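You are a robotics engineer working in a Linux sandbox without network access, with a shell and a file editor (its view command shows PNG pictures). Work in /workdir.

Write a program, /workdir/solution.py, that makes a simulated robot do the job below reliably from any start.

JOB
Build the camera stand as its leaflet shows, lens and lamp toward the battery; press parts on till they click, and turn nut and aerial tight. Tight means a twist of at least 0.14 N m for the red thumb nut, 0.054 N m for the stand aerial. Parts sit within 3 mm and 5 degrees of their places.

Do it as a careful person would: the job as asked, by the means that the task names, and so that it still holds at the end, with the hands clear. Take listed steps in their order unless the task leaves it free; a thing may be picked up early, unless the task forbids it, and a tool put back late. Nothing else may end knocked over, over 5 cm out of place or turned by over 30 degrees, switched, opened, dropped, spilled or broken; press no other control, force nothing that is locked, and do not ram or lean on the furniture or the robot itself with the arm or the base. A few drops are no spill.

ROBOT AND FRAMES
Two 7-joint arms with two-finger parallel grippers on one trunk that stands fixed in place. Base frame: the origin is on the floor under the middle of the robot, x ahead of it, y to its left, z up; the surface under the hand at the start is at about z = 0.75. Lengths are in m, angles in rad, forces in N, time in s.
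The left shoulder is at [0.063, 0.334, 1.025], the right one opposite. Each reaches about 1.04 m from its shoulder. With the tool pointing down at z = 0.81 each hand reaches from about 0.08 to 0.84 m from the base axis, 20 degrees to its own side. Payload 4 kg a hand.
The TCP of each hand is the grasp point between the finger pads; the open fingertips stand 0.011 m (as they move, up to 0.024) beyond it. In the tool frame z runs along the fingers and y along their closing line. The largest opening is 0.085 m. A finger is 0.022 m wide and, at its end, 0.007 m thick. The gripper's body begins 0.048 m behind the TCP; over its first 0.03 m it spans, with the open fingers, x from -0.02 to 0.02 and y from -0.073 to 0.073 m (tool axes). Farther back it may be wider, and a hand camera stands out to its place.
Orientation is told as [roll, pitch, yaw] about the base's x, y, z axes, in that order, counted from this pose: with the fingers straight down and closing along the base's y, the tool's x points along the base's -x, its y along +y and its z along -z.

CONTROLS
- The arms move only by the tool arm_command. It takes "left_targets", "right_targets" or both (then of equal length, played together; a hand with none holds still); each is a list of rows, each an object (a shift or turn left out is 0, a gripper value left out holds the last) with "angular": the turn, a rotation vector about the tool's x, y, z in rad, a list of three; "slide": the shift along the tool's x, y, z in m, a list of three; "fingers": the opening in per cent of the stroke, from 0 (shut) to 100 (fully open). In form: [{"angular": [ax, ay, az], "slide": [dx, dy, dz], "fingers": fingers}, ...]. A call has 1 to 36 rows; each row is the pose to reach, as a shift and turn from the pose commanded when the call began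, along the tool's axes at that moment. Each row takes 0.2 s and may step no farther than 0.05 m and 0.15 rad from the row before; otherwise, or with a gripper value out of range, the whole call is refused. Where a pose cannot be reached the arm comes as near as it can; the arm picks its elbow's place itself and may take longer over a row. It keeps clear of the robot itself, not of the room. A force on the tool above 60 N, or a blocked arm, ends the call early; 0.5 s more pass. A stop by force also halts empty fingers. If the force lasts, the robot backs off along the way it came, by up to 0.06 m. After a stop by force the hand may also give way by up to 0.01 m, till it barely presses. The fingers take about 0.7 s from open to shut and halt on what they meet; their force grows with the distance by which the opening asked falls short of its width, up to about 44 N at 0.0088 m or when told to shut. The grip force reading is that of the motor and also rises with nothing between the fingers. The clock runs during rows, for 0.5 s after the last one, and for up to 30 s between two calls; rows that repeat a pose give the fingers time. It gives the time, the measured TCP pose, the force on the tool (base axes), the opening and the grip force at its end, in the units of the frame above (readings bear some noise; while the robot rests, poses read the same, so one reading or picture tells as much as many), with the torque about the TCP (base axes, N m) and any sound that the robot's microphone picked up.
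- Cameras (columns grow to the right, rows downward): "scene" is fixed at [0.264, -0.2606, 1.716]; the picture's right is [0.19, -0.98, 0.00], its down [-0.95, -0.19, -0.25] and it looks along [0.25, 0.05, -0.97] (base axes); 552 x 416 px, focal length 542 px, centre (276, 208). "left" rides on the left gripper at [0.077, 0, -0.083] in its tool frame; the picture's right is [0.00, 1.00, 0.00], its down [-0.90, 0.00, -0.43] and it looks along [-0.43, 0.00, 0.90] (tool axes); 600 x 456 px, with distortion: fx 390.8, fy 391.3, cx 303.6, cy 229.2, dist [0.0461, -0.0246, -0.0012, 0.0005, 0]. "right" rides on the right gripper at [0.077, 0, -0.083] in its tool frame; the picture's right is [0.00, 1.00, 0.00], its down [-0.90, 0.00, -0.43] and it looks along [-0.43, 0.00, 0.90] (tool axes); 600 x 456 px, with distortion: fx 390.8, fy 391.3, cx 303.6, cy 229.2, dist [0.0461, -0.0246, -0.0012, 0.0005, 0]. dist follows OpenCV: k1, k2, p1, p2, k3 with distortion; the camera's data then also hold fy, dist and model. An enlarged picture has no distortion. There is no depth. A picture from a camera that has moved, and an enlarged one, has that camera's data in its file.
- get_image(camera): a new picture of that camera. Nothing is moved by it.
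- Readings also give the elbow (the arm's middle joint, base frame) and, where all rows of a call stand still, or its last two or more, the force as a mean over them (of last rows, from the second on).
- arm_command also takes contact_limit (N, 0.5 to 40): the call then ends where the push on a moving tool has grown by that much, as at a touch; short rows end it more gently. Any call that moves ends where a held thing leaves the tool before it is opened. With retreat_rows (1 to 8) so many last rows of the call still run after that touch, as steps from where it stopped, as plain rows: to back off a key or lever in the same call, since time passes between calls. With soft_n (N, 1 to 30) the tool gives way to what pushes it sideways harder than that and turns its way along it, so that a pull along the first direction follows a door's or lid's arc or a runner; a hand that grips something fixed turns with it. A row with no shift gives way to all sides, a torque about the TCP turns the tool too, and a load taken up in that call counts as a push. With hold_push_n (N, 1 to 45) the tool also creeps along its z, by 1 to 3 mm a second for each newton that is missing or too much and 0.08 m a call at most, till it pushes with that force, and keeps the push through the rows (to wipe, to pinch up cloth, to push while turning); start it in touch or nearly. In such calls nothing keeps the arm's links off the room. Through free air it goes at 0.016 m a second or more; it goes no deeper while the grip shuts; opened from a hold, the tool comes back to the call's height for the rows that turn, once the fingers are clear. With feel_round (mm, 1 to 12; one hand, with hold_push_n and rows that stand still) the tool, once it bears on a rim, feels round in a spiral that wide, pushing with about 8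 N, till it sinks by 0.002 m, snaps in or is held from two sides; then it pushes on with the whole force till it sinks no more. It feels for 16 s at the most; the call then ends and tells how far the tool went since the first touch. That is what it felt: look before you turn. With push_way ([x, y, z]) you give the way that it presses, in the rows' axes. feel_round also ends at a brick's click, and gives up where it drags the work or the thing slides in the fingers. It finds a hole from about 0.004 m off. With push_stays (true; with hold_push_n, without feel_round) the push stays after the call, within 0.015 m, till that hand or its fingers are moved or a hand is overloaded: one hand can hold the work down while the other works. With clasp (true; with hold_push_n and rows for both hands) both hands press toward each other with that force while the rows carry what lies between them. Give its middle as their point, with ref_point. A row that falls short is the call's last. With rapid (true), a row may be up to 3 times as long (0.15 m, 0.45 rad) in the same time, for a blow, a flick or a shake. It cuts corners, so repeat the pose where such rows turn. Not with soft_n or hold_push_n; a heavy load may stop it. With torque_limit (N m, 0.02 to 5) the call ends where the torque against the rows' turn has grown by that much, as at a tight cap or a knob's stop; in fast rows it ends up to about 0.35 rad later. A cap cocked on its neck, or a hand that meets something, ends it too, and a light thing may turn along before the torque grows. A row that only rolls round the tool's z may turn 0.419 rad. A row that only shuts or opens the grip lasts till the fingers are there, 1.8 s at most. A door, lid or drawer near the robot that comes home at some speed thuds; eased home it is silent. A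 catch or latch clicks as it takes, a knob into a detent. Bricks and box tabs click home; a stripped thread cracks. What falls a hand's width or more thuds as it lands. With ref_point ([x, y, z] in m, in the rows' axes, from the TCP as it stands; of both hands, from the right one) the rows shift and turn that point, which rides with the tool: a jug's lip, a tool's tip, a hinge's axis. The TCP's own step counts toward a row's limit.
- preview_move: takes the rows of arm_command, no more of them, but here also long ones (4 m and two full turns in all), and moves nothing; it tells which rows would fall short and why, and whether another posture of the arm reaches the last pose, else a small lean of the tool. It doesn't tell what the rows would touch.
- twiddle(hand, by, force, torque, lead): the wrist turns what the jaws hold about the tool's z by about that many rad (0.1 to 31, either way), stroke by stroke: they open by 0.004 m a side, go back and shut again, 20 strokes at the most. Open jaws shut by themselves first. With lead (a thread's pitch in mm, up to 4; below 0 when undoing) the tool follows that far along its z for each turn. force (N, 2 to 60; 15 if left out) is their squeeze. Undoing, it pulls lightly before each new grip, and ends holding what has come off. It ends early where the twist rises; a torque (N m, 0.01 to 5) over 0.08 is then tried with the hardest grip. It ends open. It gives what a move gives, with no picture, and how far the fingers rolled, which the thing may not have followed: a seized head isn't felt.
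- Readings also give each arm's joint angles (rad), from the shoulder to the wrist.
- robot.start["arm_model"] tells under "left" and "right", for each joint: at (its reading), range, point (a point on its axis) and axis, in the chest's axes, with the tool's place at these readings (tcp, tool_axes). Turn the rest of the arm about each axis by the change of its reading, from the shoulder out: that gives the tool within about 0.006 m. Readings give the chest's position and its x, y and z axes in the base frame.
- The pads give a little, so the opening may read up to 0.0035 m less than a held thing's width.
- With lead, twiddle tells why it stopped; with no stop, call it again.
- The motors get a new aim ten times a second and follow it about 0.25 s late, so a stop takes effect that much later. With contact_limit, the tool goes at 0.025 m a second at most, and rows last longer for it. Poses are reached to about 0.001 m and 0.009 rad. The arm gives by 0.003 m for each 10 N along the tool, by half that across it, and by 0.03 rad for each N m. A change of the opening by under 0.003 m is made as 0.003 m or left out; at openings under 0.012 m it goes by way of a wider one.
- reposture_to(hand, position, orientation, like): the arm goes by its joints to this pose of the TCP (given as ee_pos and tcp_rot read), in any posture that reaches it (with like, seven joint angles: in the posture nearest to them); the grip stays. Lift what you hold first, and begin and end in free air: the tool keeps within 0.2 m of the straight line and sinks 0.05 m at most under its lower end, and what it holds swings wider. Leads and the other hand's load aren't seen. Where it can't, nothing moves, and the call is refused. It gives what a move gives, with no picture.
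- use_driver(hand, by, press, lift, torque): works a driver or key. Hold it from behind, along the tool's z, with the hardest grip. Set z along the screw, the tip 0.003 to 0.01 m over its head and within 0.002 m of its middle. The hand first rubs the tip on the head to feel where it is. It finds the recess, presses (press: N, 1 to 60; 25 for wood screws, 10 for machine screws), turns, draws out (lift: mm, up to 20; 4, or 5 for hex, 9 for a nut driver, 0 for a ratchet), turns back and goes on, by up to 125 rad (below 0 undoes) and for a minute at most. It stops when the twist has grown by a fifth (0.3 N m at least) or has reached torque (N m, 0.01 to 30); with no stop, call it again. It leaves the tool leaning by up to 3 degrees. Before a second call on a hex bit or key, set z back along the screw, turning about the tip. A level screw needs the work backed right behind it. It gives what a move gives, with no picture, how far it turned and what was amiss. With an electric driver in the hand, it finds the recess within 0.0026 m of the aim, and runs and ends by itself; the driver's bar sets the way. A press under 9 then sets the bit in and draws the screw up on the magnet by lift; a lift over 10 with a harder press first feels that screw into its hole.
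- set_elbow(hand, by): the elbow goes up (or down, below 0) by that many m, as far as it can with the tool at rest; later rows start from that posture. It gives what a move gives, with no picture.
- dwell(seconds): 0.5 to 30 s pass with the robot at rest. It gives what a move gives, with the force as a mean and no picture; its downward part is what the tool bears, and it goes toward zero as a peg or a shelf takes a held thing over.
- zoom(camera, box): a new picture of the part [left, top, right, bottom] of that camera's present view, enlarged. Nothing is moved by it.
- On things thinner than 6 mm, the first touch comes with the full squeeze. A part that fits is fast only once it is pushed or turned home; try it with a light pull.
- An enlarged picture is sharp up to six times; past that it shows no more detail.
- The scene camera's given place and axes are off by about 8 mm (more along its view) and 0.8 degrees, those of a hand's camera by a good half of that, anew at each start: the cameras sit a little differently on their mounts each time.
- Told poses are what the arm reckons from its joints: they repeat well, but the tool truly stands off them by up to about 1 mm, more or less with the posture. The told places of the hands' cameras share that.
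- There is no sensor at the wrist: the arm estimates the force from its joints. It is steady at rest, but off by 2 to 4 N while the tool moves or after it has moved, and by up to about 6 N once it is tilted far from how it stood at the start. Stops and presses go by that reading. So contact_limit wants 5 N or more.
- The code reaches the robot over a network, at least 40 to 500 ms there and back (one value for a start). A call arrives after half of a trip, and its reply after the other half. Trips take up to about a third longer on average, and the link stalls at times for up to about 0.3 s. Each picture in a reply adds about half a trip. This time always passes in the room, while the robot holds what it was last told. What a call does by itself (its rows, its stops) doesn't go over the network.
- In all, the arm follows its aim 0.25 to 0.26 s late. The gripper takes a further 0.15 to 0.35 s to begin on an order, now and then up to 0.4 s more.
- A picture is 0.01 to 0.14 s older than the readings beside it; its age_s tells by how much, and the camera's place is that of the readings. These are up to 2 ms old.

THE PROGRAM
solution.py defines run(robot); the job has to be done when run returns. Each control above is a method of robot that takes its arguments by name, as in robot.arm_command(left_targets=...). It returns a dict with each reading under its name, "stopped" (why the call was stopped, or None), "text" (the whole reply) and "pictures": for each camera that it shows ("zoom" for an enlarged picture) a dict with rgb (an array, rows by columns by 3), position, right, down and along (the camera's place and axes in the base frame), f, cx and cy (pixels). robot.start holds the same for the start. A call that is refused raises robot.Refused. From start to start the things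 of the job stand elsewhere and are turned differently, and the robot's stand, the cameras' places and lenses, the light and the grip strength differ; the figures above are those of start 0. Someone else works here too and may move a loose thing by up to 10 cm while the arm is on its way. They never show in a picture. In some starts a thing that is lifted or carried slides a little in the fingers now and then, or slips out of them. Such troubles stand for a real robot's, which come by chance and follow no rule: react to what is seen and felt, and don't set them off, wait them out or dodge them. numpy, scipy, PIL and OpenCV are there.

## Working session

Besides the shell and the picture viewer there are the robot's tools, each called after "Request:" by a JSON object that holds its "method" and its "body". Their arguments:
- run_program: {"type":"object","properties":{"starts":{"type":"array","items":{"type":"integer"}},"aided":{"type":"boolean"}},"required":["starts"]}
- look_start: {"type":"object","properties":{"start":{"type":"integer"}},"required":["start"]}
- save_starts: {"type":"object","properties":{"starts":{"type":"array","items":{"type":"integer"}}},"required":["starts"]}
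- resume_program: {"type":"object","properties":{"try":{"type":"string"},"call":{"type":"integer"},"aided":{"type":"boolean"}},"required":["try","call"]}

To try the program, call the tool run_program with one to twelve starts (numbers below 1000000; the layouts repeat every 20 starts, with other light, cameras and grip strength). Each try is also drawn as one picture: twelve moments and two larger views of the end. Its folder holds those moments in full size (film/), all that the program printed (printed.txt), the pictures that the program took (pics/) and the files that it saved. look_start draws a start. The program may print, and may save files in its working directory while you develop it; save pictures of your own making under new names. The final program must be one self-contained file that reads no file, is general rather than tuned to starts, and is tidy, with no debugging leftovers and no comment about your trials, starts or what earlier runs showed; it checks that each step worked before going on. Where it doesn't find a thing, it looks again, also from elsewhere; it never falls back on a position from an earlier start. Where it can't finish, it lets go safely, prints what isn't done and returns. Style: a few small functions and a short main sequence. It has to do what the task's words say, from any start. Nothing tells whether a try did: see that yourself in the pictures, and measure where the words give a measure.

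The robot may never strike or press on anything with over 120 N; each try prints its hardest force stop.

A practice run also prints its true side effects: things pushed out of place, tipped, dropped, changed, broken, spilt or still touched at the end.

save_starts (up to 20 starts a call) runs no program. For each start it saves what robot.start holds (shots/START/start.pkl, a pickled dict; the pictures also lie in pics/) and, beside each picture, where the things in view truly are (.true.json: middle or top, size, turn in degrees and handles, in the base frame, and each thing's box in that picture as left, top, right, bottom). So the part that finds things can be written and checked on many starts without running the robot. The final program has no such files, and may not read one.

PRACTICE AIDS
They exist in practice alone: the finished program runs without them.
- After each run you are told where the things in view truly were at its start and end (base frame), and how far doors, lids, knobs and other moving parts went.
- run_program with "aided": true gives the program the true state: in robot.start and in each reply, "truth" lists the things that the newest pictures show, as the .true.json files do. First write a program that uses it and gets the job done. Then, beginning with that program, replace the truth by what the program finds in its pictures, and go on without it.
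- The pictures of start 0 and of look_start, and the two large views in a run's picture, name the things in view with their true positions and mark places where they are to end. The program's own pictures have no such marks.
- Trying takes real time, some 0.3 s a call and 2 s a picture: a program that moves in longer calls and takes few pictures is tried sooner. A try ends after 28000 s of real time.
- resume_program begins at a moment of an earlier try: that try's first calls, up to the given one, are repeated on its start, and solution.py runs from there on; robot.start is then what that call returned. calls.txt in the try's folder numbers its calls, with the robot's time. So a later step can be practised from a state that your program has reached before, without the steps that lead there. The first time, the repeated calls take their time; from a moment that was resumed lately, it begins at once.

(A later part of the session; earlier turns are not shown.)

```bash
cd /workdir && cat src/6_plan.py
```

```text
# ---------------------------------------------------------------- planning

@functools.lru_cache
def hand_points(opening):
    """Points all over the hand (tool frame), and which of them belong to the pads."""
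    groups = []
    for width, depth, z0, z1, x, y in hand_boxes(opening):
        step = 7 if depth < 10 else 14
        axes = [np.linspace(low, high, int((high - low) / step) + 2) for low, high in
                ((x - width / 2, x + width / 2), (y - depth / 2, y + depth / 2), (z0, z1))]
        grid = np.stack(np.meshgrid(*axes, indexing="ij"), -1)
        skin = np.ones(grid.shape[:3], bool)
        skin[1:-1, 1:-1, 1:-1] = False
        groups.append(np.c_[grid[skin], np.full(skin.sum(), depth < 10)])
    points = np.vstack(groups)
    return points[:, :3], points[:, 3] > 0


class Ground:
    """A map of how high things stand on the table, grown by several margins, and the wall beside it."""

    MARGINS, PRICES = (0, 2.5, 5, 10, 20), np.array([100, 3, 1.5, 1, 0.5])

    def __init__(self, clutter, wall, things):
        heights, self.wall = clutter.copy(), wall
        for name, T in things.items():
            for solid in SHAPES[name].solids:
                points = apply(T, solid.corners)
                heights = np.maximum(heights, footprint(points) * np.float32(points[:, 2].max() - TABLE))
        self.levels = np.array([cv2.dilate(heights + margin * (heights > 0), disc(margin)) for margin in self.MARGINS])

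    def under(self, points):
        """How far each point lies under the map, for each margin."""
        row, column = cells(points)
        return self.levels[:, row, column] + np.float32(TABLE - points[..., 2])

    def price(self, poses, points):
        """What it costs to have the points at each of the poses: 0 with room to spare, 100 or more on a clash."""
        points = apply(np.array(poses), points)
        aside = points[..., 1].min(-1) - self.wall
        return self.PRICES @ (self.under(points).max(-1) > 0.5) + 100 * (aside < 5) + 3 * (aside < 30)

    def hand_price(self, tools, opening):
        points, pads = hand_points(opening)
        low = apply(np.array(tools), points[~pads])[..., 2].min(-1) < TABLE + 5
        return np.maximum(self.price(tools, points[~pads]), 0.6 * self.price(tools, points[pads])) + 100 * low

    def inward(self, T):
        """The pose, moved as far from the wall as an upright hand needs to turn."""
        return at(y=max(0, self.wall + 125 - T[1, 3])) @ T

    def spots(self, near, count=6):
        """Free places on the table where a part can be put down, the roomiest and nearest first."""
        spots = np.array([at(x, y, TABLE) for x in range(340, 660, 20) for y in range(-560, -60, 20)])
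        places, found = spots[:, :2, 3], []
        prices = np.linalg.norm(places - near[:2], axis=1) / 200 + np.linalg.norm(places - [500, -300], axis=1) / 200
        for diameter in (40, 80, 130, 190):
            prices += self.price(spots, np.c_[ring(diameter, 40), np.full(40, diameter / 8)]) * 2 / diameter
        for _ in range(count):
            found.append(spots[prices.argmin()])
            prices[np.linalg.norm(places - found[-1][:2, 3], axis=1) < 70] = np.inf
        return found


# At which turns of the hand (degrees) each part may be gripped, how high above its underside the fingertips are
# in a grip from above, and at what height a slanting or sideways grip aims.
ROUND, SQUARE = range(0, 360, 30), (0, 90, 180, 270)
GRIPS = {
    "battery": (SQUARE, 24, 24), "aerial": (ROUND, 26, 30), "column": (SQUARE, 56, 58), "bridge": (SQUARE, 2.5, 5),
    "nut": (ROUND, 3.5, 8), "camera": (SQUARE, 22, 26), "lamp": (SQUARE, 24, 28), "filter": (SQUARE, 44.5, 46),
    "microphone": (SQUARE, 42, 44),
}
LEANS = (0, 35, -35, 55, -55, 90, -90, 125, -125, 145, -145, 180)

# The leaflet's steps in their order. Each part goes on a parent, at a pose in that one's frame, in one of some
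# turns, and is held at one of some turns of the hand. It meets its seat `entry` mm above that pose, and slides on
# freely until `touch` mm are left.
Seat = collections.namedtuple("Seat", "parent pose turns holds entry touch")
SEATS = {
    "battery": Seat("foot", at(0, -36, 20), (0,), SQUARE, 16, 3),
    "aerial": Seat("foot", at(58, -36, 20), ROUND, ROUND, 7.6, 3.2),
    "column": Seat("foot", at(0, 20, 20), SQUARE, SQUARE, 20, 1),
    "bridge": Seat("column", at(z=85), (0, 180), SQUARE, 24, 0),
    "nut": Seat("column", at(z=95), ROUND, ROUND, 14, 7.3),
    "camera": Seat("bridge", at(-58, 0, 10), (0,), (90, 270), 8.7, 2),
    "lamp": Seat("bridge", at(58, 0, 10), (0,), (90, 270), 8.7, 2),
    "filter": Seat("lamp", at(0, -14.6, 11.6), (0, 180), SQUARE, 40, 0),
    "microphone": Seat("camera", at(0, 0, 34), ROUND, SQUARE, 14, 1),
}
BUILT = {"foot": HERE}
for _name, _seat in SEATS.items():
    BUILT[_name] = BUILT[_seat.parent] @ _seat.pose
# For a thread: its pitch (mm), the twist to ask for (N m) and the least turn (rad) in which it can run home.
THREADS = {"aerial": (0.75, 0.11, 12), "nut": (1.0, 0.35, 28)}
# For a part that clicks: the hardest push (N) to give it while it is still gripped.
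CLICKS = {"battery": 34, "column": 34, "camera": 0, "lamp": 0, "microphone": 0}

BACK_OFF, REGRIP, IMPOSSIBLE = at(z=-65), 6, 50
Grip = collections.namedtuple("Grip", "pose width opening price mounts")
Move = collections.namedtuple("Move", "price grip target final")


def suits(tools):
    """Whether the fingers close on a level line and the hand leans no more than the table allows."""
    slant = np.degrees(np.arctan2(tools[..., 2, 0], -tools[..., 2, 2]))
    return (np.abs(tools[..., 2, 1]) < 0.15) & (slant > -43) & (slant < 58)


def aims(name):
    """Places for the fingertips in a part's frame, each with a price and whether the part can be mounted from it."""
    turns, upright, sideways = GRIPS[name]
    for turn, lean in itertools.product(turns, LEANS):
        aim = at(z=sideways if lean else upright) @ rz(turn) @ ry(lean) @ DOWN
        yield aim @ at(z=10 if lean else 0), 0, turn in SEATS[name].holds
    for rest, turn in itertools.product(rests(name), SQUARE):
        length, width, height = np.ptp(corners(name, rz(-turn) @ rest), axis=0)
        skewed = [(0, -12), (0, 12)] if width > 2 * length else []
        for share, skew in [(-0.36, 0), (-0.2, 0), (0, 0), (0.2, 0), (0.36, 0)] + skewed:
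            aim = inv(rest) @ rz(turn + skew) @ at(share * min(length, 100), 0, max(height - 28, 0)) @ DOWN
            yield aim, 6 + 10 * abs(share) + abs(skew) / 3, False


def grips(name):
    """The ways to hold a part, each with the tool's pose in the part's frame."""
    for aim, price, mounts in aims(name):
        across = apply(inv(aim), SHAPES[name].corners)[:, 1]
        tips, width = aim @ at(y=(across.min() + across.max()) / 2), np.ptp(across)
        lacks = [(1.5 + 11 * abs(T[2, 0]) - T[2, 3]) / -T[2, 2] for T in np.array(rests(name) + [HERE]) @ tips
                 if suits(T)]
        if lacks and width < 65:
            for spare, risk in ((18, 0), (7, 5)):
                yield Grip(tips @ at(z=-max(0, *lacks) - fingertip(width)), width, round(width) + spare,
                           price + risk, mounts)


def reach_price(reach, *stages):
    room = reach.room(*stages)
    return np.where(room < 0.03, 100, 0) + 16 * (0.5 - room) ** 2


def grip_prices(ground, reach, places, grip):
    """What it costs to have the open hand round a part at each of its places, and to come and go there."""
    tools, prices = np.array(places) @ grip.pose, np.full(len(places), np.inf)
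    fitting = suits(tools)
    if fitting.any():
        tools = tools[fitting]
        prices[fitting] = reach_price(reach, tools, tools @ BACK_OFF, at(z=90) @ tools) + np.max(
            [ground.hand_price(tools @ at(z=-back), grip.opening) for back in (0, 30, 65)], axis=0)
    return np.where(prices < IMPOSSIBLE, prices + grip.price / 2, np.inf)


def mount_prices(ground, reach, name, seats, grip):
    """What it costs to mount a part from this grip in each of its seats. A thread needs room to turn."""
    upright, possible = grip.pose[2, 2] < -0.97, grip.mounts
    if name in THREADS and possible:
        sweep = [seats[0] @ rz(turn) @ grip.pose for turn in range(0, 180, 10)]
        possible = upright and ground.hand_price(sweep, round(grip.width) + 8).max() < IMPOSSIBLE
    return grip_prices(ground, reach, seats, grip) + 15 * (not upright) if possible else np.full(len(seats), np.inf)


def stopovers(ground, name, near):
    """Poses in which a part can be left on the table between two grips."""
    extents = [np.ptp(corners(name, rest), axis=0) for rest in rests(name)]
    steady = [rest for rest, size in zip(rests(name), extents) if min(size[:2]) > 0.15 * size[2]]
    poses = np.array([spot @ rz(yaw) @ rest for spot in ground.spots(near) for yaw in ROUND for rest in steady])
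    return poses[ground.price(at(z=1) @ poses, SHAPES[name].samples[::4, :3]) < 3]


def takings(ground, reach, name, source):
    """The grips by which a part can be taken where it is, and their prices."""
    priced = [(grip, grip_prices(ground, reach, [source], grip)[0]) for grip in grips(name)]
    return [(grip, price) for grip, price in priced if price < np.inf]


def cheapest(starts, prices, targets, finals=0):
    """The cheapest move from one of the priced grips to one of the targets, or None."""
    moves = [Move(price + extra, grip, target, number < finals) for (grip, price), row in zip(starts, prices)
             for number, (target, extra) in enumerate(zip(targets, row)) if extra < np.inf]
    return min(moves, key=lambda move: move.price, default=None)


def move_aside(ground, reach, name, source, starts):
    """The cheapest move of a part to a free place."""
    stops = stopovers(ground, name, middle(name, source))
    return cheapest(starts, [grip_prices(ground, reach, stops, grip) for grip, _ in starts], stops)


def move_on(ground, reach, name, source, starts, seats):
    """The first of the cheapest row of moves that brings a part into one of its seats."""
    direct = cheapest(starts, [mount_prices(ground, reach, name, seats, grip) for grip, _ in starts], seats, len(seats))
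    if not starts or (direct and direct.price < 2 * REGRIP):
        return direct
    ways = [grip for grip, _ in starts] + [grip for grip in grips(name) if grip.price == 0]
    stops = stopovers(ground, name, middle(name, source))
    prices = mounting = np.array([mount_prices(ground, reach, name, seats, grip) for grip in ways])
    stopping = np.array([grip_prices(ground, reach, stops, grip) for grip in ways])
    for _ in range(4):
        onward = (stopping + prices.min(1)[:, None])[len(starts):].min(0)
        prices = np.c_[mounting, stopping + REGRIP + onward]
    return cheapest(starts, prices, [*seats, *stops], len(seats))
```

```bash
cd /workdir && cat src/7_bench.py src/8_job.py
```

```text
# ---------------------------------------------------------------- the workplace

OVERVIEW = at(400, -380, 1080) @ rz(25) @ DOWN
STATIONS = [at(x, y, 1080 - 1.5 * lean) @ rz(yaw) @ ry(lean) @ DOWN for x, y, yaw, lean in (
    (340, -470, 0, 0), (540, -470, 10, 0), (540, -470, 90, 0), (670, -440, 175, 20), (670, -160, 195, 20),
    (500, -100, 270, 0), (450, -330, 190, 0), (520, -200, 90, 0), (380, -150, 50, 0), (480, -270, 25, 0))]
SEEN = 0.45


class Bench:
    """What is known about the table and the things on it, and the right arm's ways over them."""

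    def __init__(self, robot):
        self.arm, self.reach = Arm(robot, "right"), Reach(robot.start)
        self.clutter, self.things, self.mounted = np.zeros(MAP, np.float32), {}, {}
        self.load = self.grip = None
        self.inspected, self.doubtful, self.calibrated = set(), True, False
        self.random = np.random.default_rng(0)
        self.mount("foot", HERE)

    def mount(self, name, T):
        """Counts a part to the stand from now on, at pose T in the foot's frame; or no longer, if T is None."""
        self.mounted = {part: place for part, place in {**self.mounted, name: T}.items() if place is not None}
        SHAPES["stand"] = Shape(*[piece.moved(place) for part, place in self.mounted.items()
                                  for piece in SHAPES[part].pieces], spacing=2)

    def place(self, name):
        if name == self.load:
            return self.arm.tool @ inv(self.grip.pose)
        return self.things["stand"] @ self.mounted[name] if name in self.mounted else self.things[name]

    def seat(self, name):
        return self.place(SEATS[name].parent) @ SEATS[name].pose

    def ground(self, *without, built=()):
        """The map of the table without some things, and with the `built` parts already in their seats."""
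        things = {name: T for name, T in self.things.items() if name not in without}
        things.update({name: self.things["stand"] @ BUILT[name] for name in built})
        return Ground(self.clutter, self.reach.wall, things)

    def blockers(self, name, T):
        names = [*self.things, self.load, *(self.mounted if name in self.mounted else ())]
        others = [other for other in names if other and not (other == "stand" and name in self.mounted)]
        return blockers(name, T, {other: self.place(other) for other in others})

    def load_points(self):
        return apply(inv(self.grip.pose), SHAPES[self.load].samples[::3, :3]) if self.load else np.zeros((0, 3))

    def travel(self, T):
        """Takes the hand and its load to T, over everything on the table and clear of the wall."""
        arm, ground, start = self.arm, self.ground(), self.arm.tool
        spin = wrap(heading(T) - heading(start))
        spin += 2 * np.pi * round((self.reach.posture(T)[6] - arm.reading("joint angles")[6] - spin) / 2 / np.pi)
        stations, way = [start, *map(ground.inward, (start, upright(start), upright(T), T)), T], [start]
        for A, B, turn in zip(stations, stations[1:], (0, 0, spin, 0, 0)):
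            way += glide(A, B, turn, stride=30, twist=0.135) if max(*gap(A, B), abs(turn)) > 1 else []
        points = apply(np.array(way), np.r_[hand_points(round(arm.opening))[0], self.load_points()])
        lifts = np.maximum(ground.under(points)[-1].max(-1) + 20, 0)
        if np.linalg.norm(T[:2, 3] - start[:2, 3]) > 80:
            tops = [corners(name, place)[:, 2].max() for name, place in self.things.items() if name != "stand"]
            lifts = np.maximum(lifts, max(tops, default=TABLE) + 15 - points[..., 2].min(-1))
        heights = ndimage.maximum_filter1d(np.array(way)[:, 2, 3] + lifts, 5)
        arm.move(*[self.reach.drawn_in(at(z=height - A[2, 3]) @ A) for A, height in zip(way, heights)], T)
        if gap(arm.tool, T)[0] > 4 or gap(arm.tool, T)[1] > 2:
            raise Trouble("the arm fell short of its aim")

    def outlook(self, name, T, views):
        """The best pose for a close look at a thing, from another side than in the views taken so far."""
        centre, size = middle(name, T), np.ptp(corners(name, T), axis=0).max()
        tools = np.array([at(*centre) @ rz(yaw) @ at(z=90 + 0.45 * size + extra) @ DOWN @ at(x=30)
                          for extra in (0, 70) for yaw in ROUND])
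        sight = np.linspace(MOUNT[:3, 3], (-30, 0, 80 + 0.45 * size), 30)
        ground = self.ground(name)
        prices = ground.hand_price(tools, 85) + ground.price(tools, sight) / 20 + reach_price(self.reach, tools)
        prices += np.repeat([0, 3], len(ROUND)) - 0.3 * tools[:, :3, 0] @ self.arm.tool[:3, 0]
        for view in views:
            prices += 1.5 * (1 + tools[:, :3, 0] @ view.tool[:3, 0]) ** 2
        return tools[prices.argmin()]

    def look_from(self, T):
        """Takes the hand to T, where empty fingers open out of the camera's way."""
        self.travel(T)
        if not self.load and self.arm.opening < 80:
            self.arm.open(85)

    def look_round(self, name, T, views):
        """One more close picture of a thing."""
        self.look_from(self.outlook(name, T, views))
        return views + [self.arm.close_up(corners(name, T), 15)]

    def glance(self, name, points):
        """The pose of a resting thing after a close look at the points from where the hand is, or None."""
        view, T = self.arm.close_up(points), self.place(name)
        seen, found = fit([view], SHAPES[name], T, reaches=COARSE, blockers=self.blockers(name, T))
        return seen if found > SEEN and gap(seen, T)[0] < 6 else None

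    def sight(self, name):
        """Makes sure that a thing on the table is where it was, and notes its exact pose."""
        T = self.glance(name, corners(name, self.things[name]))
        if T is None:
            raise Trouble(f"the {name} is not where it was")
        self.things[name] = T
        return T

    def remeasure(self, name, points):
        """Notes exactly how a mounted part sits, if it shows near the points."""
        T = self.glance(name, points)
        if T is not None:
            self.mount(name, inv(self.things["stand"]) @ T)
        return T is not None

    def inspect(self, name):
        """Looks at a loose part from near by, and from more sides until it is clear which way it lies."""
        T, views = self.things[name], []
        for _ in range(3):
            views = self.look_round(name, T, views)
            fits = [fit(views, SHAPES[name], guess, reaches=COARSE, blockers=self.blockers(name, T))
                    for guess in alternatives(name, T)]
            T, found = max(fits, key=lambda result: result[1])
            if found < SEEN:
                raise Trouble(f"the {name} is not where it should be")
            if all(alike(name, T, other) or share < found - 0.15 for other, share in fits):
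                break
        self.things[name] = T
        self.inspected.add(name)

    def calibrate(self, views):
        """Finds where the camera truly sits on the hand, by looking at the stand's foot from all round."""
        trials = []
        for _, guess in Survey(views, []).options("stand", {})[:4]:
            for View.correction in (HERE, at(7), at(-7), at(0, 7), at(0, -7)):
                trials.append((*fit(views, SHAPES["stand"], guess, reaches=(12,) + FROM_AFAR, calibrate=True),
                               View.correction))
        T, found, View.correction = max(trials, key=lambda trial: trial[1], default=(None, 0, HERE))
        if found < SEEN:
            raise Trouble("the stand's foot is not to be seen")
        close = []
        for _ in range(4):
            close = self.look_round("stand", T, close)
        T, found = fit(close + views, SHAPES["stand"], T, calibrate=True)
        if fit(close, SHAPES["stand"], T)[1] < SEEN:
            raise Trouble("the stand's foot is not where it was")
        self.calibrated = True

    def survey(self):
        """Looks over the whole table and finds everything anew."""
        views = []
        for station in STATIONS:
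            self.look_from(at(*self.random.uniform(-12, 12, 2)) @ station)
            views.append(self.arm.picture())
        if not self.calibrated:
            rough = Survey(views, [])
            self.reach.wall, self.clutter = rough.right_edge(), rough.clutter({})
            self.calibrate(views)
        survey, things = Survey(views, [self.load_points()] if self.load else []), {}
        for name in RESTS:
            if name not in self.mounted and name != self.load:
                things[name] = survey.find(name, things)
                things = {name: T for name, T in things.items() if T is not None}
        if "stand" not in things:
            raise Trouble("the stand is not to be seen")
        self.things, self.clutter, self.reach.wall = things, survey.clutter(things), survey.right_edge()
        self.inspected, self.doubtful = set(), False


# ---------------------------------------------------------------- handling the parts

def holds(arm, grip):
    return max(grip.width - 6, 2) < arm.opening < grip.width + 3


def take(bench, name, grip):
    """Closes the fingers on a part and notes how it sits between them."""
    arm = bench.arm
    arm.open(grip.opening)
    bench.travel(bench.things[name] @ grip.pose @ BACK_OFF)
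    T = bench.sight(name)
    arm.move(T @ grip.pose @ BACK_OFF)
    if arm.feel(T @ grip.pose, stride=15, limit=8) and gap(arm.tool, T @ grip.pose)[0] > 2:
        arm.move(arm.tool @ BACK_OFF)
        raise Trouble(f"something is in the way at the {name}")
    arm.trim(T @ grip.pose)
    arm.open(0)
    if not holds(arm, grip):
        arm.open(grip.opening)
        arm.move(arm.tool @ BACK_OFF)
        raise Trouble(f"the fingers missed the {name}")
    x, _, z = (inv(T @ grip.pose) @ arm.tool)[:3, 3]
    bench.load, bench.grip = name, grip._replace(pose=grip.pose @ at(x, 0, z))
    del bench.things[name]


def check_grip(bench):
    """Looks whether the load has slid in the fingers, and allows for that."""
    arm, name, T = bench.arm, bench.load, bench.place(bench.load)
    view = arm.close_up(corners(name, T))
    seen, found = fit([view], SHAPES[name], T, IN_HAND, arm.tool, COARSE)
    if found < SEEN or not holds(arm, bench.grip):
        raise Trouble(f"the {name} is not in the fingers as it was")
    if view.apart(corners(name, T), corners(name, seen)) > 1.2:
        bench.grip = bench.grip._replace(pose=inv(seen) @ arm.tool)


def release(bench):
    bench.arm.open(bench.grip.opening)
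    bench.load = None
    bench.arm.move(bench.arm.tool @ BACK_OFF)


def put_down(bench, target):
    """Sets the load on the table."""
    arm, name = bench.arm, bench.load
    bench.travel(at(z=25) @ target @ bench.grip.pose)
    check_grip(bench)
    arm.move(at(z=12) @ target @ bench.grip.pose)
    arm.feel(at(z=-4) @ target @ bench.grip.pose, limit=6)
    if bench.place(name)[2, 3] - target[2, 3] > 4:
        arm.rise(20)
        raise Trouble(f"the {name} met something on the way down")
    bench.things[name] = target
    release(bench)


def insert(bench, target):
    """Lowers the load into its seat, feeling round for the way in if it meets the rim."""
    arm, name, seat = bench.arm, bench.load, SEATS[bench.load]
    turned = inv(bench.place(seat.parent)) @ target
    bench.travel(at(z=seat.entry + 15) @ target @ bench.grip.pose)
    check_grip(bench)
    bench.sight("stand")
    if seat.parent != "foot":
        bench.remeasure(seat.parent, apply(target, np.c_[rect(40, 40), [0, seat.entry] * 2]))
    target = bench.place(seat.parent) @ turned
    arm.move(at(z=seat.entry + 4) @ target @ bench.grip.pose)
    arm.trim(at(z=seat.entry + 4) @ target @ bench.grip.pose)
    arm.clicked = False
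    arm.feel(at(z=-3) @ target @ bench.grip.pose)
    if bench.place(name)[2, 3] - target[2, 3] > seat.touch + 2:
        arm.push(10, feel_round=3)
    if abs(bench.place(name)[2, 3] - target[2, 3] - seat.touch / 2) > seat.touch / 2 + 2.5:
        arm.rise(seat.entry + 15)
        raise Trouble(f"the {name} did not go into its seat")
    bench.mount(name, bench.mounted[seat.parent] @ seat.pose)


def push_till_click(arm, most):
    for force in (10, 16, 22, 28, 34, 40, 45):
        if force <= most and not arm.clicked:
            arm.push(force)


def press(bench, name):
    """Presses on a part's top with the shut fingers, harder and harder, until it clicks."""
    arm, top = bench.arm, at(z=SHAPES[name].corners[:, 2].max() + fingertip(0))
    tools = np.array([bench.place(name) @ top @ rz(turn) @ DOWN for turn in SEATS[name].holds])
    tool = tools[(bench.ground().hand_price(at(z=3) @ tools, 0) + reach_price(bench.reach, tools)).argmin()]
    bench.travel(at(z=25) @ tool)
    arm.open(0)
    if arm.feel(at(z=-5) @ tool, stride=3, limit=6) and arm.tool[2, 3] < tool[2, 3] + 5:
        push_till_click(arm, 45)
    arm.rise(60)


def screw(bench, name):
    """Turns a part until the twist has risen and a further try gets it no farther."""
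    arm, (lead, torque, least), rolled = bench.arm, THREADS[name], 0
    for _ in range(8):
        stopped = arm.call("twiddle", hand="right", by=20, lead=lead, torque=torque)
        rolled += arm.reply["fingers rolled"]
        if stopped and arm.reply["fingers rolled"] < 0.3:
            return rolled > least
    return False


def fasten(bench, name):
    """Makes a seated part fast, lets it go and checks that it sits in its place."""
    fast = True
    if name in THREADS:
        fast = screw(bench, name)
    if bench.load:
        push_till_click(bench.arm, CLICKS.get(name, 0))
        release(bench)
    if name in CLICKS and not bench.arm.clicked:
        press(bench, name)
    if not fast or (name in CLICKS and not bench.arm.clicked):
        raise Trouble(f"the {name} is not fast")
    bench.look_from(bench.outlook(name, bench.place(name), []))
    bench.sight("stand")
    if not bench.remeasure(name, corners(name, bench.place(name))):
        raise Trouble(f"the {name} does not sit in its place")


# ---------------------------------------------------------------- the job

def starts(bench, name, ground):
    """The priced grips with which a part's next move can begin."""
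    if name == bench.load:
        return [(bench.grip, 0)]
    if name not in bench.things:
        raise Trouble(f"the {name} is not to be seen")
    if name not in bench.inspected:
        bench.inspect(name)
    return takings(ground, bench.reach, name, bench.things[name])


def plan(bench, name, *without):
    ground = bench.ground(name, *without)
    grips_now = starts(bench, name, ground)
    seats = [bench.seat(name) @ rz(turn) for turn in SEATS[name].turns]
    return move_on(ground, bench.reach, name, bench.place(name), grips_now, seats)


def carry(bench, name, move):
    if not bench.load:
        take(bench, name, move.grip)
    (insert if move.final else put_down)(bench, move.target)


def set_aside(bench, name):
    """Moves a part to a free place, well away from where the stand will grow."""
    grips_now = starts(bench, name, bench.ground(name))
    ground = bench.ground(name, built=[part for part in SEATS if part != name])
    move = move_aside(ground, bench.reach, name, bench.place(name), grips_now)
    if not move:
        raise Trouble(f"there is no way to move the {name}")
    carry(bench, name, move)


def make_room(bench):
    """Sets aside the parts that would be hard to get at once the stand has grown."""
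    for number, name in enumerate(SEATS):
        if name in bench.things:
            now, later = [min([price for _, price in takings(ground, bench.reach, name, bench.things[name])],
                              default=np.inf)
                          for ground in (bench.ground(name), bench.ground(name, built=list(SEATS)[:number]))]
            if later > now + 4:
                set_aside(bench, name)


def clear_way(bench, name):
    """Sets aside the loose part that keeps another from being mounted."""
    ends = np.array([bench.seat(name)[:3, 3], middle(name, bench.place(name))])
    others = [other for other in bench.things if other in SEATS and other != name]
    others.sort(key=lambda other: np.linalg.norm(ends - middle(other, bench.things[other]), axis=1).min())
    culprit = next((other for other in others[:3] if plan(bench, name, other)), None)
    if not culprit:
        raise Trouble(f"there is no way to mount the {name}")
    set_aside(bench, bench.load or culprit)


def try_step(bench, name):
    if bench.doubtful:
        if bench.load and not holds(bench.arm, bench.grip):
            bench.load = None
        bench.survey()
        if bench.load not in (None, name):
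            set_aside(bench, bench.load)
        if not bench.load:
            make_room(bench)
    for _ in range(7):
        if name in bench.mounted:
            return fasten(bench, name)
        move = plan(bench, name)
        carry(bench, name, move) if move else clear_way(bench, name)
    raise Trouble(f"the {name} takes too many regrips")


def do_step(bench, name):
    """Mounts a part; after any trouble it looks over the table anew and goes on from what it finds."""
    for _ in range(8):
        try:
            try_step(bench, name)
            return True
        except Trouble as trouble:
            print(f"{name}: {trouble}")
            bench.doubtful = True
    return False


def get_ready(robot, bench):
    """Parks the left hand and brings the right arm into a posture that leaves its wrist room to turn."""
    Arm(robot, "left").move(at(380, 420, 1100) @ DOWN)
    bench.arm.rise(OVERVIEW[2, 3] - bench.arm.tool[2, 3])
    if bench.arm.reading("joint angles")[6] > 0:
        bench.arm.reposture(OVERVIEW, bench.reach.posture(OVERVIEW))


def run(robot):
    bench = Bench(robot)
    get_ready(robot, bench)
    left = list(itertools.dropwhile(lambda name: do_step(bench, name), SEATS))
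    bench.travel(OVERVIEW)
    print(f"Not done: {', '.join(left)}." if left else "The camera stand is built.")
```

```bash
cd /workdir && cat src/3_sight.py src/4_search.py
```

```text
# ---------------------------------------------------------------- pictures

MOUNT = at(77.5, -0.9, -83.5) @ ry(-25.47) @ rz(90)


def fingertip(opening):
    """How far the fingertips stand beyond the TCP."""
    return np.sqrt(57.0 ** 2 - (opening / 2 - 5.5) ** 2) - 32.5


def hand_boxes(opening):
    """The hand as boxes in the tool frame: width, depth, lowest z, highest z, and x, y of the middle."""
    tip, half = fingertip(opening), opening / 2
    boxes = [(40, 84, -100, -48, 0, 0), (76, 76, -260, -98, 0, 0), (24, 38, -118, -81, -44, 0),
             (36, 32, -113, -83, 79, 0), (40, 90, -162, -141, 57, 0), (110, 110, -360, -260, 0, 0)]
    for side in (-1, 1):
        boxes += [(22, 7, tip - 38, tip, 0, side * (half + 3.5)), (20, 7, tip - 42, tip - 6, 0, side * (half + 10.5)),
                  (30, 31, tip - 60, tip - 39, 0, side * (half + 16.5)), (40, 50, -90, tip - 60, 0, side * 49)]
    return boxes


class View:
    """A picture from the hand camera, free of distortion. `correction` takes the told camera pose to the true one."""

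    correction = HERE

    def __init__(self, picture, opening):
        self.rgb, self.f, self.centre = picture["rgb"], picture["f"], np.array([picture["cx"], picture["cy"]])
        if "dist" in picture:
            lens = np.array([[self.f, 0, picture["cx"]], [0, picture["fy"], picture["cy"]], [0, 0, 1]])
            ideal = np.array([[self.f, 0, picture["cx"]], [0, self.f, picture["cy"]], [0, 0, 1]])
            maps = cv2.initUndistortRectifyMap(lens, np.array(picture["dist"]), None, ideal,
                                               self.rgb.shape[1::-1], cv2.CV_32FC1)
            self.rgb = cv2.remap(self.rgb, *maps, cv2.INTER_LINEAR, borderMode=cv2.BORDER_REPLICATE)
        axes = Rotation.from_matrix(np.array([picture["right"], picture["down"], picture["along"]]).T)
        self.told = pose(1000 * np.array(picture["position"]), axes.as_rotvec())
        self.tool = self.told @ inv(MOUNT)
        self.tone = cv2.GaussianBlur(np.log(self.rgb.astype(np.float32) + 25), (0, 0), 0.8)
        self.fingers = Shape(*[box(w + 2, d + 2, z0, z1 + 1, place=at(x, y))
                               for w, d, z0, z1, x, y in hand_boxes(opening)[6:]], spacing=1e3)

    @property
    def camera(self):
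        return self.told @ View.correction

    def pixels(self, seen):
        """Where points given in the camera's frame fall in the picture."""
        return self.centre + self.f * seen[..., :2] / np.maximum(seen[..., 2:], 1)

    def apart(self, points, others):
        """How far (mm) the points seem to lie from the others at the most, across the line of sight."""
        seen, moved = apply(inv(self.camera), points), apply(inv(self.camera), others)
        return np.linalg.norm(np.cross(unit(seen), moved), axis=1).max()

    def within(self, pixels):
        return ((pixels > 3) & (pixels < np.array(self.rgb.shape[1::-1]) - 4)).all(-1)

    def unhidden(self, load):
        """An image that is 0 where the fingers or their load (points in the tool frame) are in the way, else 1."""
        image = np.ones(self.rgb.shape[:2], np.uint8)
        for points in [solid.corners for solid in self.fingers.solids] + load:
            outline = cv2.convexHull(self.pixels(apply(inv(MOUNT @ View.correction), points)).astype(np.int32))
            cv2.fillConvexPoly(image, outline, 0)
        return cv2.erode(image, np.ones((15, 15), np.uint8))

    def nearest_edges(self, pixels, normals, reach):
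        """For each pixel the offset of the likeliest edge along its normal, and that edge's contrast."""
        steps = np.arange(-reach - 2, reach + 3)
        profile = 0
        for aside in (-2, 0, 2):
            line = (pixels + aside * normals[:, ::-1] * [1, -1])[:, None] + steps[:, None] * normals[:, None]
            profile = profile + cv2.remap(self.tone, line.astype(np.float32), None, cv2.INTER_LINEAR,
                                          borderMode=cv2.BORDER_REPLICATE) / 3
        slope, steps = np.linalg.norm(profile[:, 2:] - profile[:, :-2], axis=2), steps[2:-2]
        before, here, after = slope[:, :-2], slope[:, 1:-1], slope[:, 2:]
        merit = np.where((here >= before) & (here > after), here / (here + 0.15), 0) * np.exp(-(steps / reach) ** 2)
        best = np.arange(len(pixels)), merit.argmax(1)
        bend = np.minimum(before[best] - 2 * here[best] + after[best], -1e-6)
        offsets = steps[best[1]] + np.clip((before[best] - after[best]) / bend / 2, -0.5, 0.5)
        return offsets, np.where(merit[best] > 0, here[best], 0)

    def match(self, shape, T, reach, blockers=()):
        """Pairs the shape's contour with edges in the picture up to `reach` mm off.

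        Gives the contour points (camera frame), the way each is measured, how far off it is (mm) and the contrast.
        """
        camera = self.camera
        points, along = shape.contour((inv(T) @ camera)[:3, 3])
        into = inv(camera) @ T
        seen = apply(into, points)
        shown = self.within(self.pixels(seen))
        for other, place in [(self.fingers, self.tool), *blockers]:
            eye = (inv(place) @ camera)[:3, 3]
            shown[shown] = ~other.hides(apply(inv(place) @ T, points[shown]), eye)
        if not shown.any():
            return np.zeros((0, 3)), np.zeros((0, 3)), np.zeros(0), np.zeros(0)
        seen, along = seen[shown], along[shown] @ into[:3, :3].T
        normals = unit(self.pixels(seen + 0.1 * along) - self.pixels(seen))[:, ::-1] * [1, -1]
        scale = self.f / seen[:, 2]
        offsets, contrast = self.nearest_edges(self.pixels(seen), normals, max(2, round(reach * scale.mean())))
        ways = np.c_[normals, -(normals * seen[:, :2]).sum(1) / seen[:, 2]]
        return seen, ways, offsets / scale, contrast


ON_TABLE = (30, 30, 0.01, 0.01, 0.01, 500)
IN_HAND = (6, 0.3, 6, 3, 150, 3)
IN_SEAT = (1, 1, 4, 15, 15, 30)
FROM_AFAR = (8, 6, 4, 3, 2, 1.5)
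FINE = (3, 2, 1.5, 1, 0.7, 0.7)
COARSE = (6, 4) + FINE


def fit(views, shape, T, freedom=ON_TABLE, frame=None, reaches=FINE, blockers=(), calibrate=False):
    """Moves the pose T until the shape's contour lies on the edges in all views.

    `freedom` is how far it may be expected to shift (mm) and turn (mrad) along the axes of `frame`.
    With `calibrate` the camera's place on the hand is fitted too. Gives the pose and the share of contour found.
    """
    frame = pose(T[:3, 3]) if frame is None else frame
    stiffness = np.diag(0.2 / np.r_[freedom, (5, 5, 5, 8, 8, 8) if calibrate else [1e-6] * 6] ** 2)
    first, mounted, total, found = T, View.correction, np.zeros(12), 0.0
    for reach in reaches:
        slopes, misses, contrasts = [], [], []
        for view in views:
            seen, ways, off, contrast = view.match(shape, T, reach, blockers)
            into = inv(frame) @ view.camera
            local, local_ways = apply(into, seen), ways @ into[:3, :3].T
            slopes.append(np.c_[local_ways, np.cross(local, local_ways) / 1000, -ways, -np.cross(seen, ways) / 1000])
            misses.append(off)
            contrasts.append(contrast)
        J, miss, contrast = np.vstack(slopes), np.concatenate(misses), np.concatenate(contrasts)
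        if len(miss) < 12:
            return first, 0.0
        step = np.zeros(12)
        for _ in range(5):
            weight = (contrast / (contrast + 0.1)) ** 2 / (1 + (3 * (miss - J @ step) / reach) ** 2) ** 2
            step = np.linalg.solve(J.T @ (J * weight[:, None]) + stiffness, J.T @ (weight * miss) - stiffness @ total)
        total += step
        T = frame @ pose(total[:3], total[3:6] / 1000) @ inv(frame) @ first
        if calibrate:
            View.correction = mounted @ pose(total[6:9], total[9:] / 1000)
        found = np.mean(np.minimum(contrast / 0.08, 1) ** 2 * (np.abs(miss - J @ step) < 0.6 * reach))
    return T, found


# ---------------------------------------------------------------- finding things

CELL, CORNER, MAP = 2.5, np.array([100.0, -850.0]), (360, 460)
PLACES = CORNER + CELL * np.moveaxis(np.indices(MAP), 0, -1)
WORKPLACE = (np.abs(PLACES - [500, -310]) < [320, 440]).all(-1)

# The least and the most brightness, red over green and green over blue (logarithms), against the table top.
COLOURS = {
    "wood": ((-1.1, -0.08, -0.22), (0.6, 0.08, 0.22)),
    "dark": ((-4.0, -0.27, -0.65), (-0.1, -0.03, -0.2)),
    "light": ((-0.6, -0.27, -0.65), (2.0, -0.05, -0.27)),
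    "white": ((0.0, -0.27, -0.65), (2.0, -0.05, -0.3)),
    "blue": ((-4.0, -2.0, -2.0), (2.0, -0.21, -0.58)),
    "red": ((-4.0, 0.5, -1.0), (2.0, 3.0, 1.0)),
    "orange": ((-1.3, 0.12, -0.1), (2.0, 0.45, 2.0)),
}
# How each thing can lie, the likeliest way first, and after what turn (degrees) an upright thing looks the same.
SIDES = [rx(90), HERE, rx(-90), ry(90), ry(-90), rx(180)]
RESTS = {
    "stand": [HERE], "rack": [HERE], "bridge": [HERE, rx(180), rx(90)], "battery": [rx(90), HERE, ry(90), rx(180)],
    "camera": SIDES, "lamp": SIDES, "nut": [HERE, rx(180), ry(90)], "column": [HERE, ry(90)],
    "microphone": [ry(82)], "filter": [HERE, rx(90)], "aerial": [HERE, ry(90)],
}
SAME_AFTER = {"rack": 180, "bridge": 180, "filter": 180, "battery": 180, "column": 90, "nut": 30, "aerial": 30,
              "microphone": 30}
IN_RACK = {"filter": 4.0, "aerial": 4.0}


def cells(points):
    """The map's row and column under each point."""
    index = np.clip(np.round((points[..., :2] - CORNER) / CELL).astype(int), 0, np.array(MAP) - 1)
    return index[..., 0], index[..., 1]


def disc(radius):
    return cv2.getStructuringElement(cv2.MORPH_ELLIPSE, (2 * round(radius / CELL) + 1,) * 2)


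def footprint(points):
    """A map that is 1 inside the points' outline."""
    outline = cv2.convexHull(np.stack(cells(points)[::-1], -1).astype(np.int32))
    return cv2.fillConvexPoly(np.zeros(MAP, np.uint8), outline, 1)


def corners(name, T):
    return apply(T, SHAPES[name].corners)


def middle(name, T):
    """The middle of the upright box round a thing."""
    points = corners(name, T)
    return (points.min(0) + points.max(0)) / 2


def rests(name):
    return [SHAPES[name].rest(turned) for turned in RESTS[name]]


def alternatives(name, T):
    """All the ways in which a thing may lie where it seems to lie, square to the pose T."""
    level = T[:3, np.abs(T[2, :3]).argmin()]
    spot = pose((*middle(name, T)[:2], TABLE), (0, 0, np.arctan2(level[1], level[0])))
    found = [T]
    for rest, yaw in itertools.product(rests(name), (0, 90, 180, 270)):
        if not any(alike(name, spot @ rz(yaw) @ rest, other) for other in found):
            found.append(spot @ rz(yaw) @ rest)
    return found


def alike(name, A, B):
    """Whether a thing looks the same in both attitudes."""
    between, period = inv(A) @ B, SAME_AFTER.get(name, 360)
    return between[2, 2] > 0.9 and abs((np.degrees(heading(between)) + period / 2) % period - period / 2) < 20


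def blockers(name, T, things):
    """The other things that may hide some of a thing, as shapes with their poses."""
    return [(SHAPES[other], place) for other, place in things.items()
            if other != name and np.linalg.norm(middle(other, place)[:2] - middle(name, T)[:2]) < 130]


def template(shape, T, count=110):
    """Points on the upper side of a shape and points round it, each with the shape's colour nearest to it."""
    span = np.abs(apply(T, shape.corners)[:, :2]).max() + 8
    places = np.stack(np.meshgrid(*[np.arange(-span, span)] * 2), -1)
    heights, colours = [grid.reshape(places.shape[:2]) for grid in shape.from_above(T, places.reshape(-1, 2))]
    depth = ndimage.distance_transform_edt(heights > 0)
    inner = (depth > min(2.5, 0.6 * depth.max())) & np.isin(colours, list(COLOURS))
    outer = np.abs(ndimage.distance_transform_edt(heights <= 0) - 5) < 1
    nearest = tuple(ndimage.distance_transform_edt(~inner, return_distances=False, return_indices=True))
    points, colours = np.dstack([places, heights[nearest] - 1.5]), colours[nearest]
    picks = [tuple(np.random.default_rng(0).permutation(np.argwhere(part))[:count].T) for part in (inner, outer)]
    return [(points[pick], colours[pick]) for pick in picks]


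class Survey:
    """Pictures of the table from several sides, laid over each other in level planes."""

    def __init__(self, views, load):
        self.views, self.planes = views, {}
        self.seen, tones = [view.unhidden(load) for view in views], []
        for view, seen in zip(views, self.seen):
            red, green, blue = cv2.split(np.log(cv2.GaussianBlur(view.rgb.astype(np.float32), (0, 0), 0.7) + 6))
            tones.append(cv2.merge([green, red - green, green - blue]) * seen[..., None])
        centre = (np.abs(PLACES - [460, -300]) < [220, 280]).all(-1)
        laid = np.vstack([self.lay(view, tone, 0)[centre] for view, tone in zip(views, tones)])
        table = np.median(laid[laid[:, 0] > 0], axis=0)
        self.masks = {name: [cv2.inRange(tone - table, *limits) & seen for tone, seen in zip(tones, self.seen)]
                      for name, limits in COLOURS.items()}
        patches = ndimage.label(ndimage.binary_opening(self.share("wood", 0) > 0.3, iterations=2))[0]
        self.covered = patches != np.bincount(patches[patches > 0], minlength=2).argmax()
        wide = cv2.morphologyEx(self.covered.astype(np.uint8), cv2.MORPH_OPEN, disc(75))
        self.beyond = ndimage.binary_dilation(wide, np.ones((3, 3)), 10, self.covered)

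    @staticmethod
    def lay(view, image, height):
        """The image as it falls on the map at that height above the table."""
        lens = np.array([[view.f, 0, view.centre[0]], [0, view.f, view.centre[1]], [0, 0, 1]])
        grid = np.array([[0, CELL, CORNER[0]], [CELL, 0, CORNER[1]], [0, 0, TABLE + height], [0, 0, 1]])
        return cv2.warpPerspective(image, lens @ inv(view.camera)[:3] @ grid, MAP[::-1],
                                   flags=cv2.INTER_NEAREST | cv2.WARP_INVERSE_MAP)

    def share(self, colour, height):
        """A map of the share of the pictures that show the colour at that height."""
        height = 3 * round(height / 3)
        if (colour, height) not in self.planes:
            shown, seen = [sum(self.lay(view, image, height) for view, image in zip(self.views, images))
                           for images in (self.masks[colour], self.seen)]
            self.planes[colour, height] = (shown / np.maximum(seen, 2)).astype(np.float32)
        return self.planes[colour, height]

    def likeness(self, groups, places, yaws):
        """How well (0 to 1) the pictures suit a template at each of the places, turned by its yaw."""
        cos, sin = np.cos(yaws), np.sin(yaws)
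        inner, outer = [[(colour, z, cells(places + np.c_[cos * x - sin * y, sin * x + cos * y]))
                         for (x, y, z), colour in zip(points, colours)] for points, colours in groups]
        lacking = [1 - self.share(colour, z)[cell] for colour, z, cell in inner]
        going_on = [(self.share(colour, z)[cell] + 1 - self.share("wood", z)[cell]) / 2 for colour, z, cell in outer]
        return (1 - np.sqrt(np.mean(np.square(lacking), axis=0))) * (1 - np.sqrt(np.mean(np.square(going_on), axis=0)))

    def candidates(self, name, rest, free, count):
        """The likeliest poses of a thing that rests so, somewhere on the free cells, each after its likeness."""
        groups = template(SHAPES[name], rest)
        (points, colours), found = groups[0], []
        central = np.linalg.norm(points[:, :2], axis=1).argsort()[:5]
        plausible = np.mean([self.share(colours[i], points[i, 2]) for i in central], axis=0) > 0.2
        period = SAME_AFTER.get(name, 360) if abs(rest[2, 2]) > 0.9 else 360
        turns, spots = np.radians(np.arange(0, period, 10)), PLACES[free & plausible]
        places, yaws = np.repeat(spots, len(turns), axis=0), np.tile(turns, len(spots))
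        best = np.argsort(-self.likeness([(p[:10], c[:10]) for p, c in groups], places, yaws))[:4000]
        places, yaws = np.repeat(places[best], 3, axis=0), (yaws[best, None] + np.radians([-3.3, 0, 3.3])).ravel()
        scores = self.likeness(groups, places, yaws)
        while len(found) < count and scores.max(initial=0) > 0.15:
            best = scores.argmax()
            found.append((scores[best], pose((*places[best], TABLE), (0, 0, yaws[best])) @ rest))
            alike = np.abs((np.degrees(yaws - yaws[best]) + period / 2) % period - period / 2) < max(period / 5, 16)
            scores[alike & (np.linalg.norm(places - places[best], axis=1) < 30)] = 0
        return found

    def options(self, name, things):
        """Likely poses of a thing among the other things, each after its likeness."""
        taken = {other: footprint(corners(other, T)) > 0 for other, T in things.items()}
        free = WORKPLACE & ~ndimage.binary_dilation(self.beyond, iterations=2) & ~np.any([*taken.values()], axis=0)
        ways = [(rest, free) for rest in rests(name)]
        if name in IN_RACK and "rack" in things:
            ways.insert(0, (at(z=IN_RACK[name]) @ ways[0][0], taken["rack"]))
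        found = [(likeness * (0.75 if rank else 1), T) for rank, (rest, area) in enumerate(ways)
                 for likeness, T in self.candidates(name, rest, area, 3 if rank else 12)]
        return [option for option in found if option[0] > 0.6 * max(likeness for likeness, _ in found)]

    def find(self, name, things):
        """The pose of a thing among the other things, or None."""
        best, best_merit = None, 0.22
        for likeness, T in self.options(name, things):
            T, found = fit(self.views, SHAPES[name], T, reaches=FROM_AFAR, blockers=blockers(name, T, things))
            if found * np.sqrt(likeness) > best_merit:
                best, best_merit = T, found * np.sqrt(likeness)
        return best

    def right_edge(self):
        """The y of the table's right edge, behind which a wall stands."""
        rows = (PLACES[:, 0, 0] > 300) & (PLACES[:, 0, 0] < 650)
        return CORNER[1] + CELL * np.percentile(self.covered[rows].argmin(1), 30)

    def clutter(self, things):
        """A map of how high everything else stands. What is wide counts as a leaflet that leans back."""
        standing = self.covered.astype(np.uint8)
        for name, T in things.items():
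            standing[cv2.dilate(footprint(corners(name, T)), disc(25 if name == "stand" else 10)) > 0] = 0
        standing = cv2.morphologyEx(standing, cv2.MORPH_OPEN, disc(5)) > 0
        heights = np.zeros(MAP, np.float32)
        for height in range(12, 130, 9):
            heights[standing] = height
            standing &= self.share("wood", height) < 0.1
        slope = np.minimum(12 + 1.55 * CELL * ndimage.distance_transform_edt(self.beyond), 280)
        return np.where(self.beyond, slope, heights).astype(np.float32)
```

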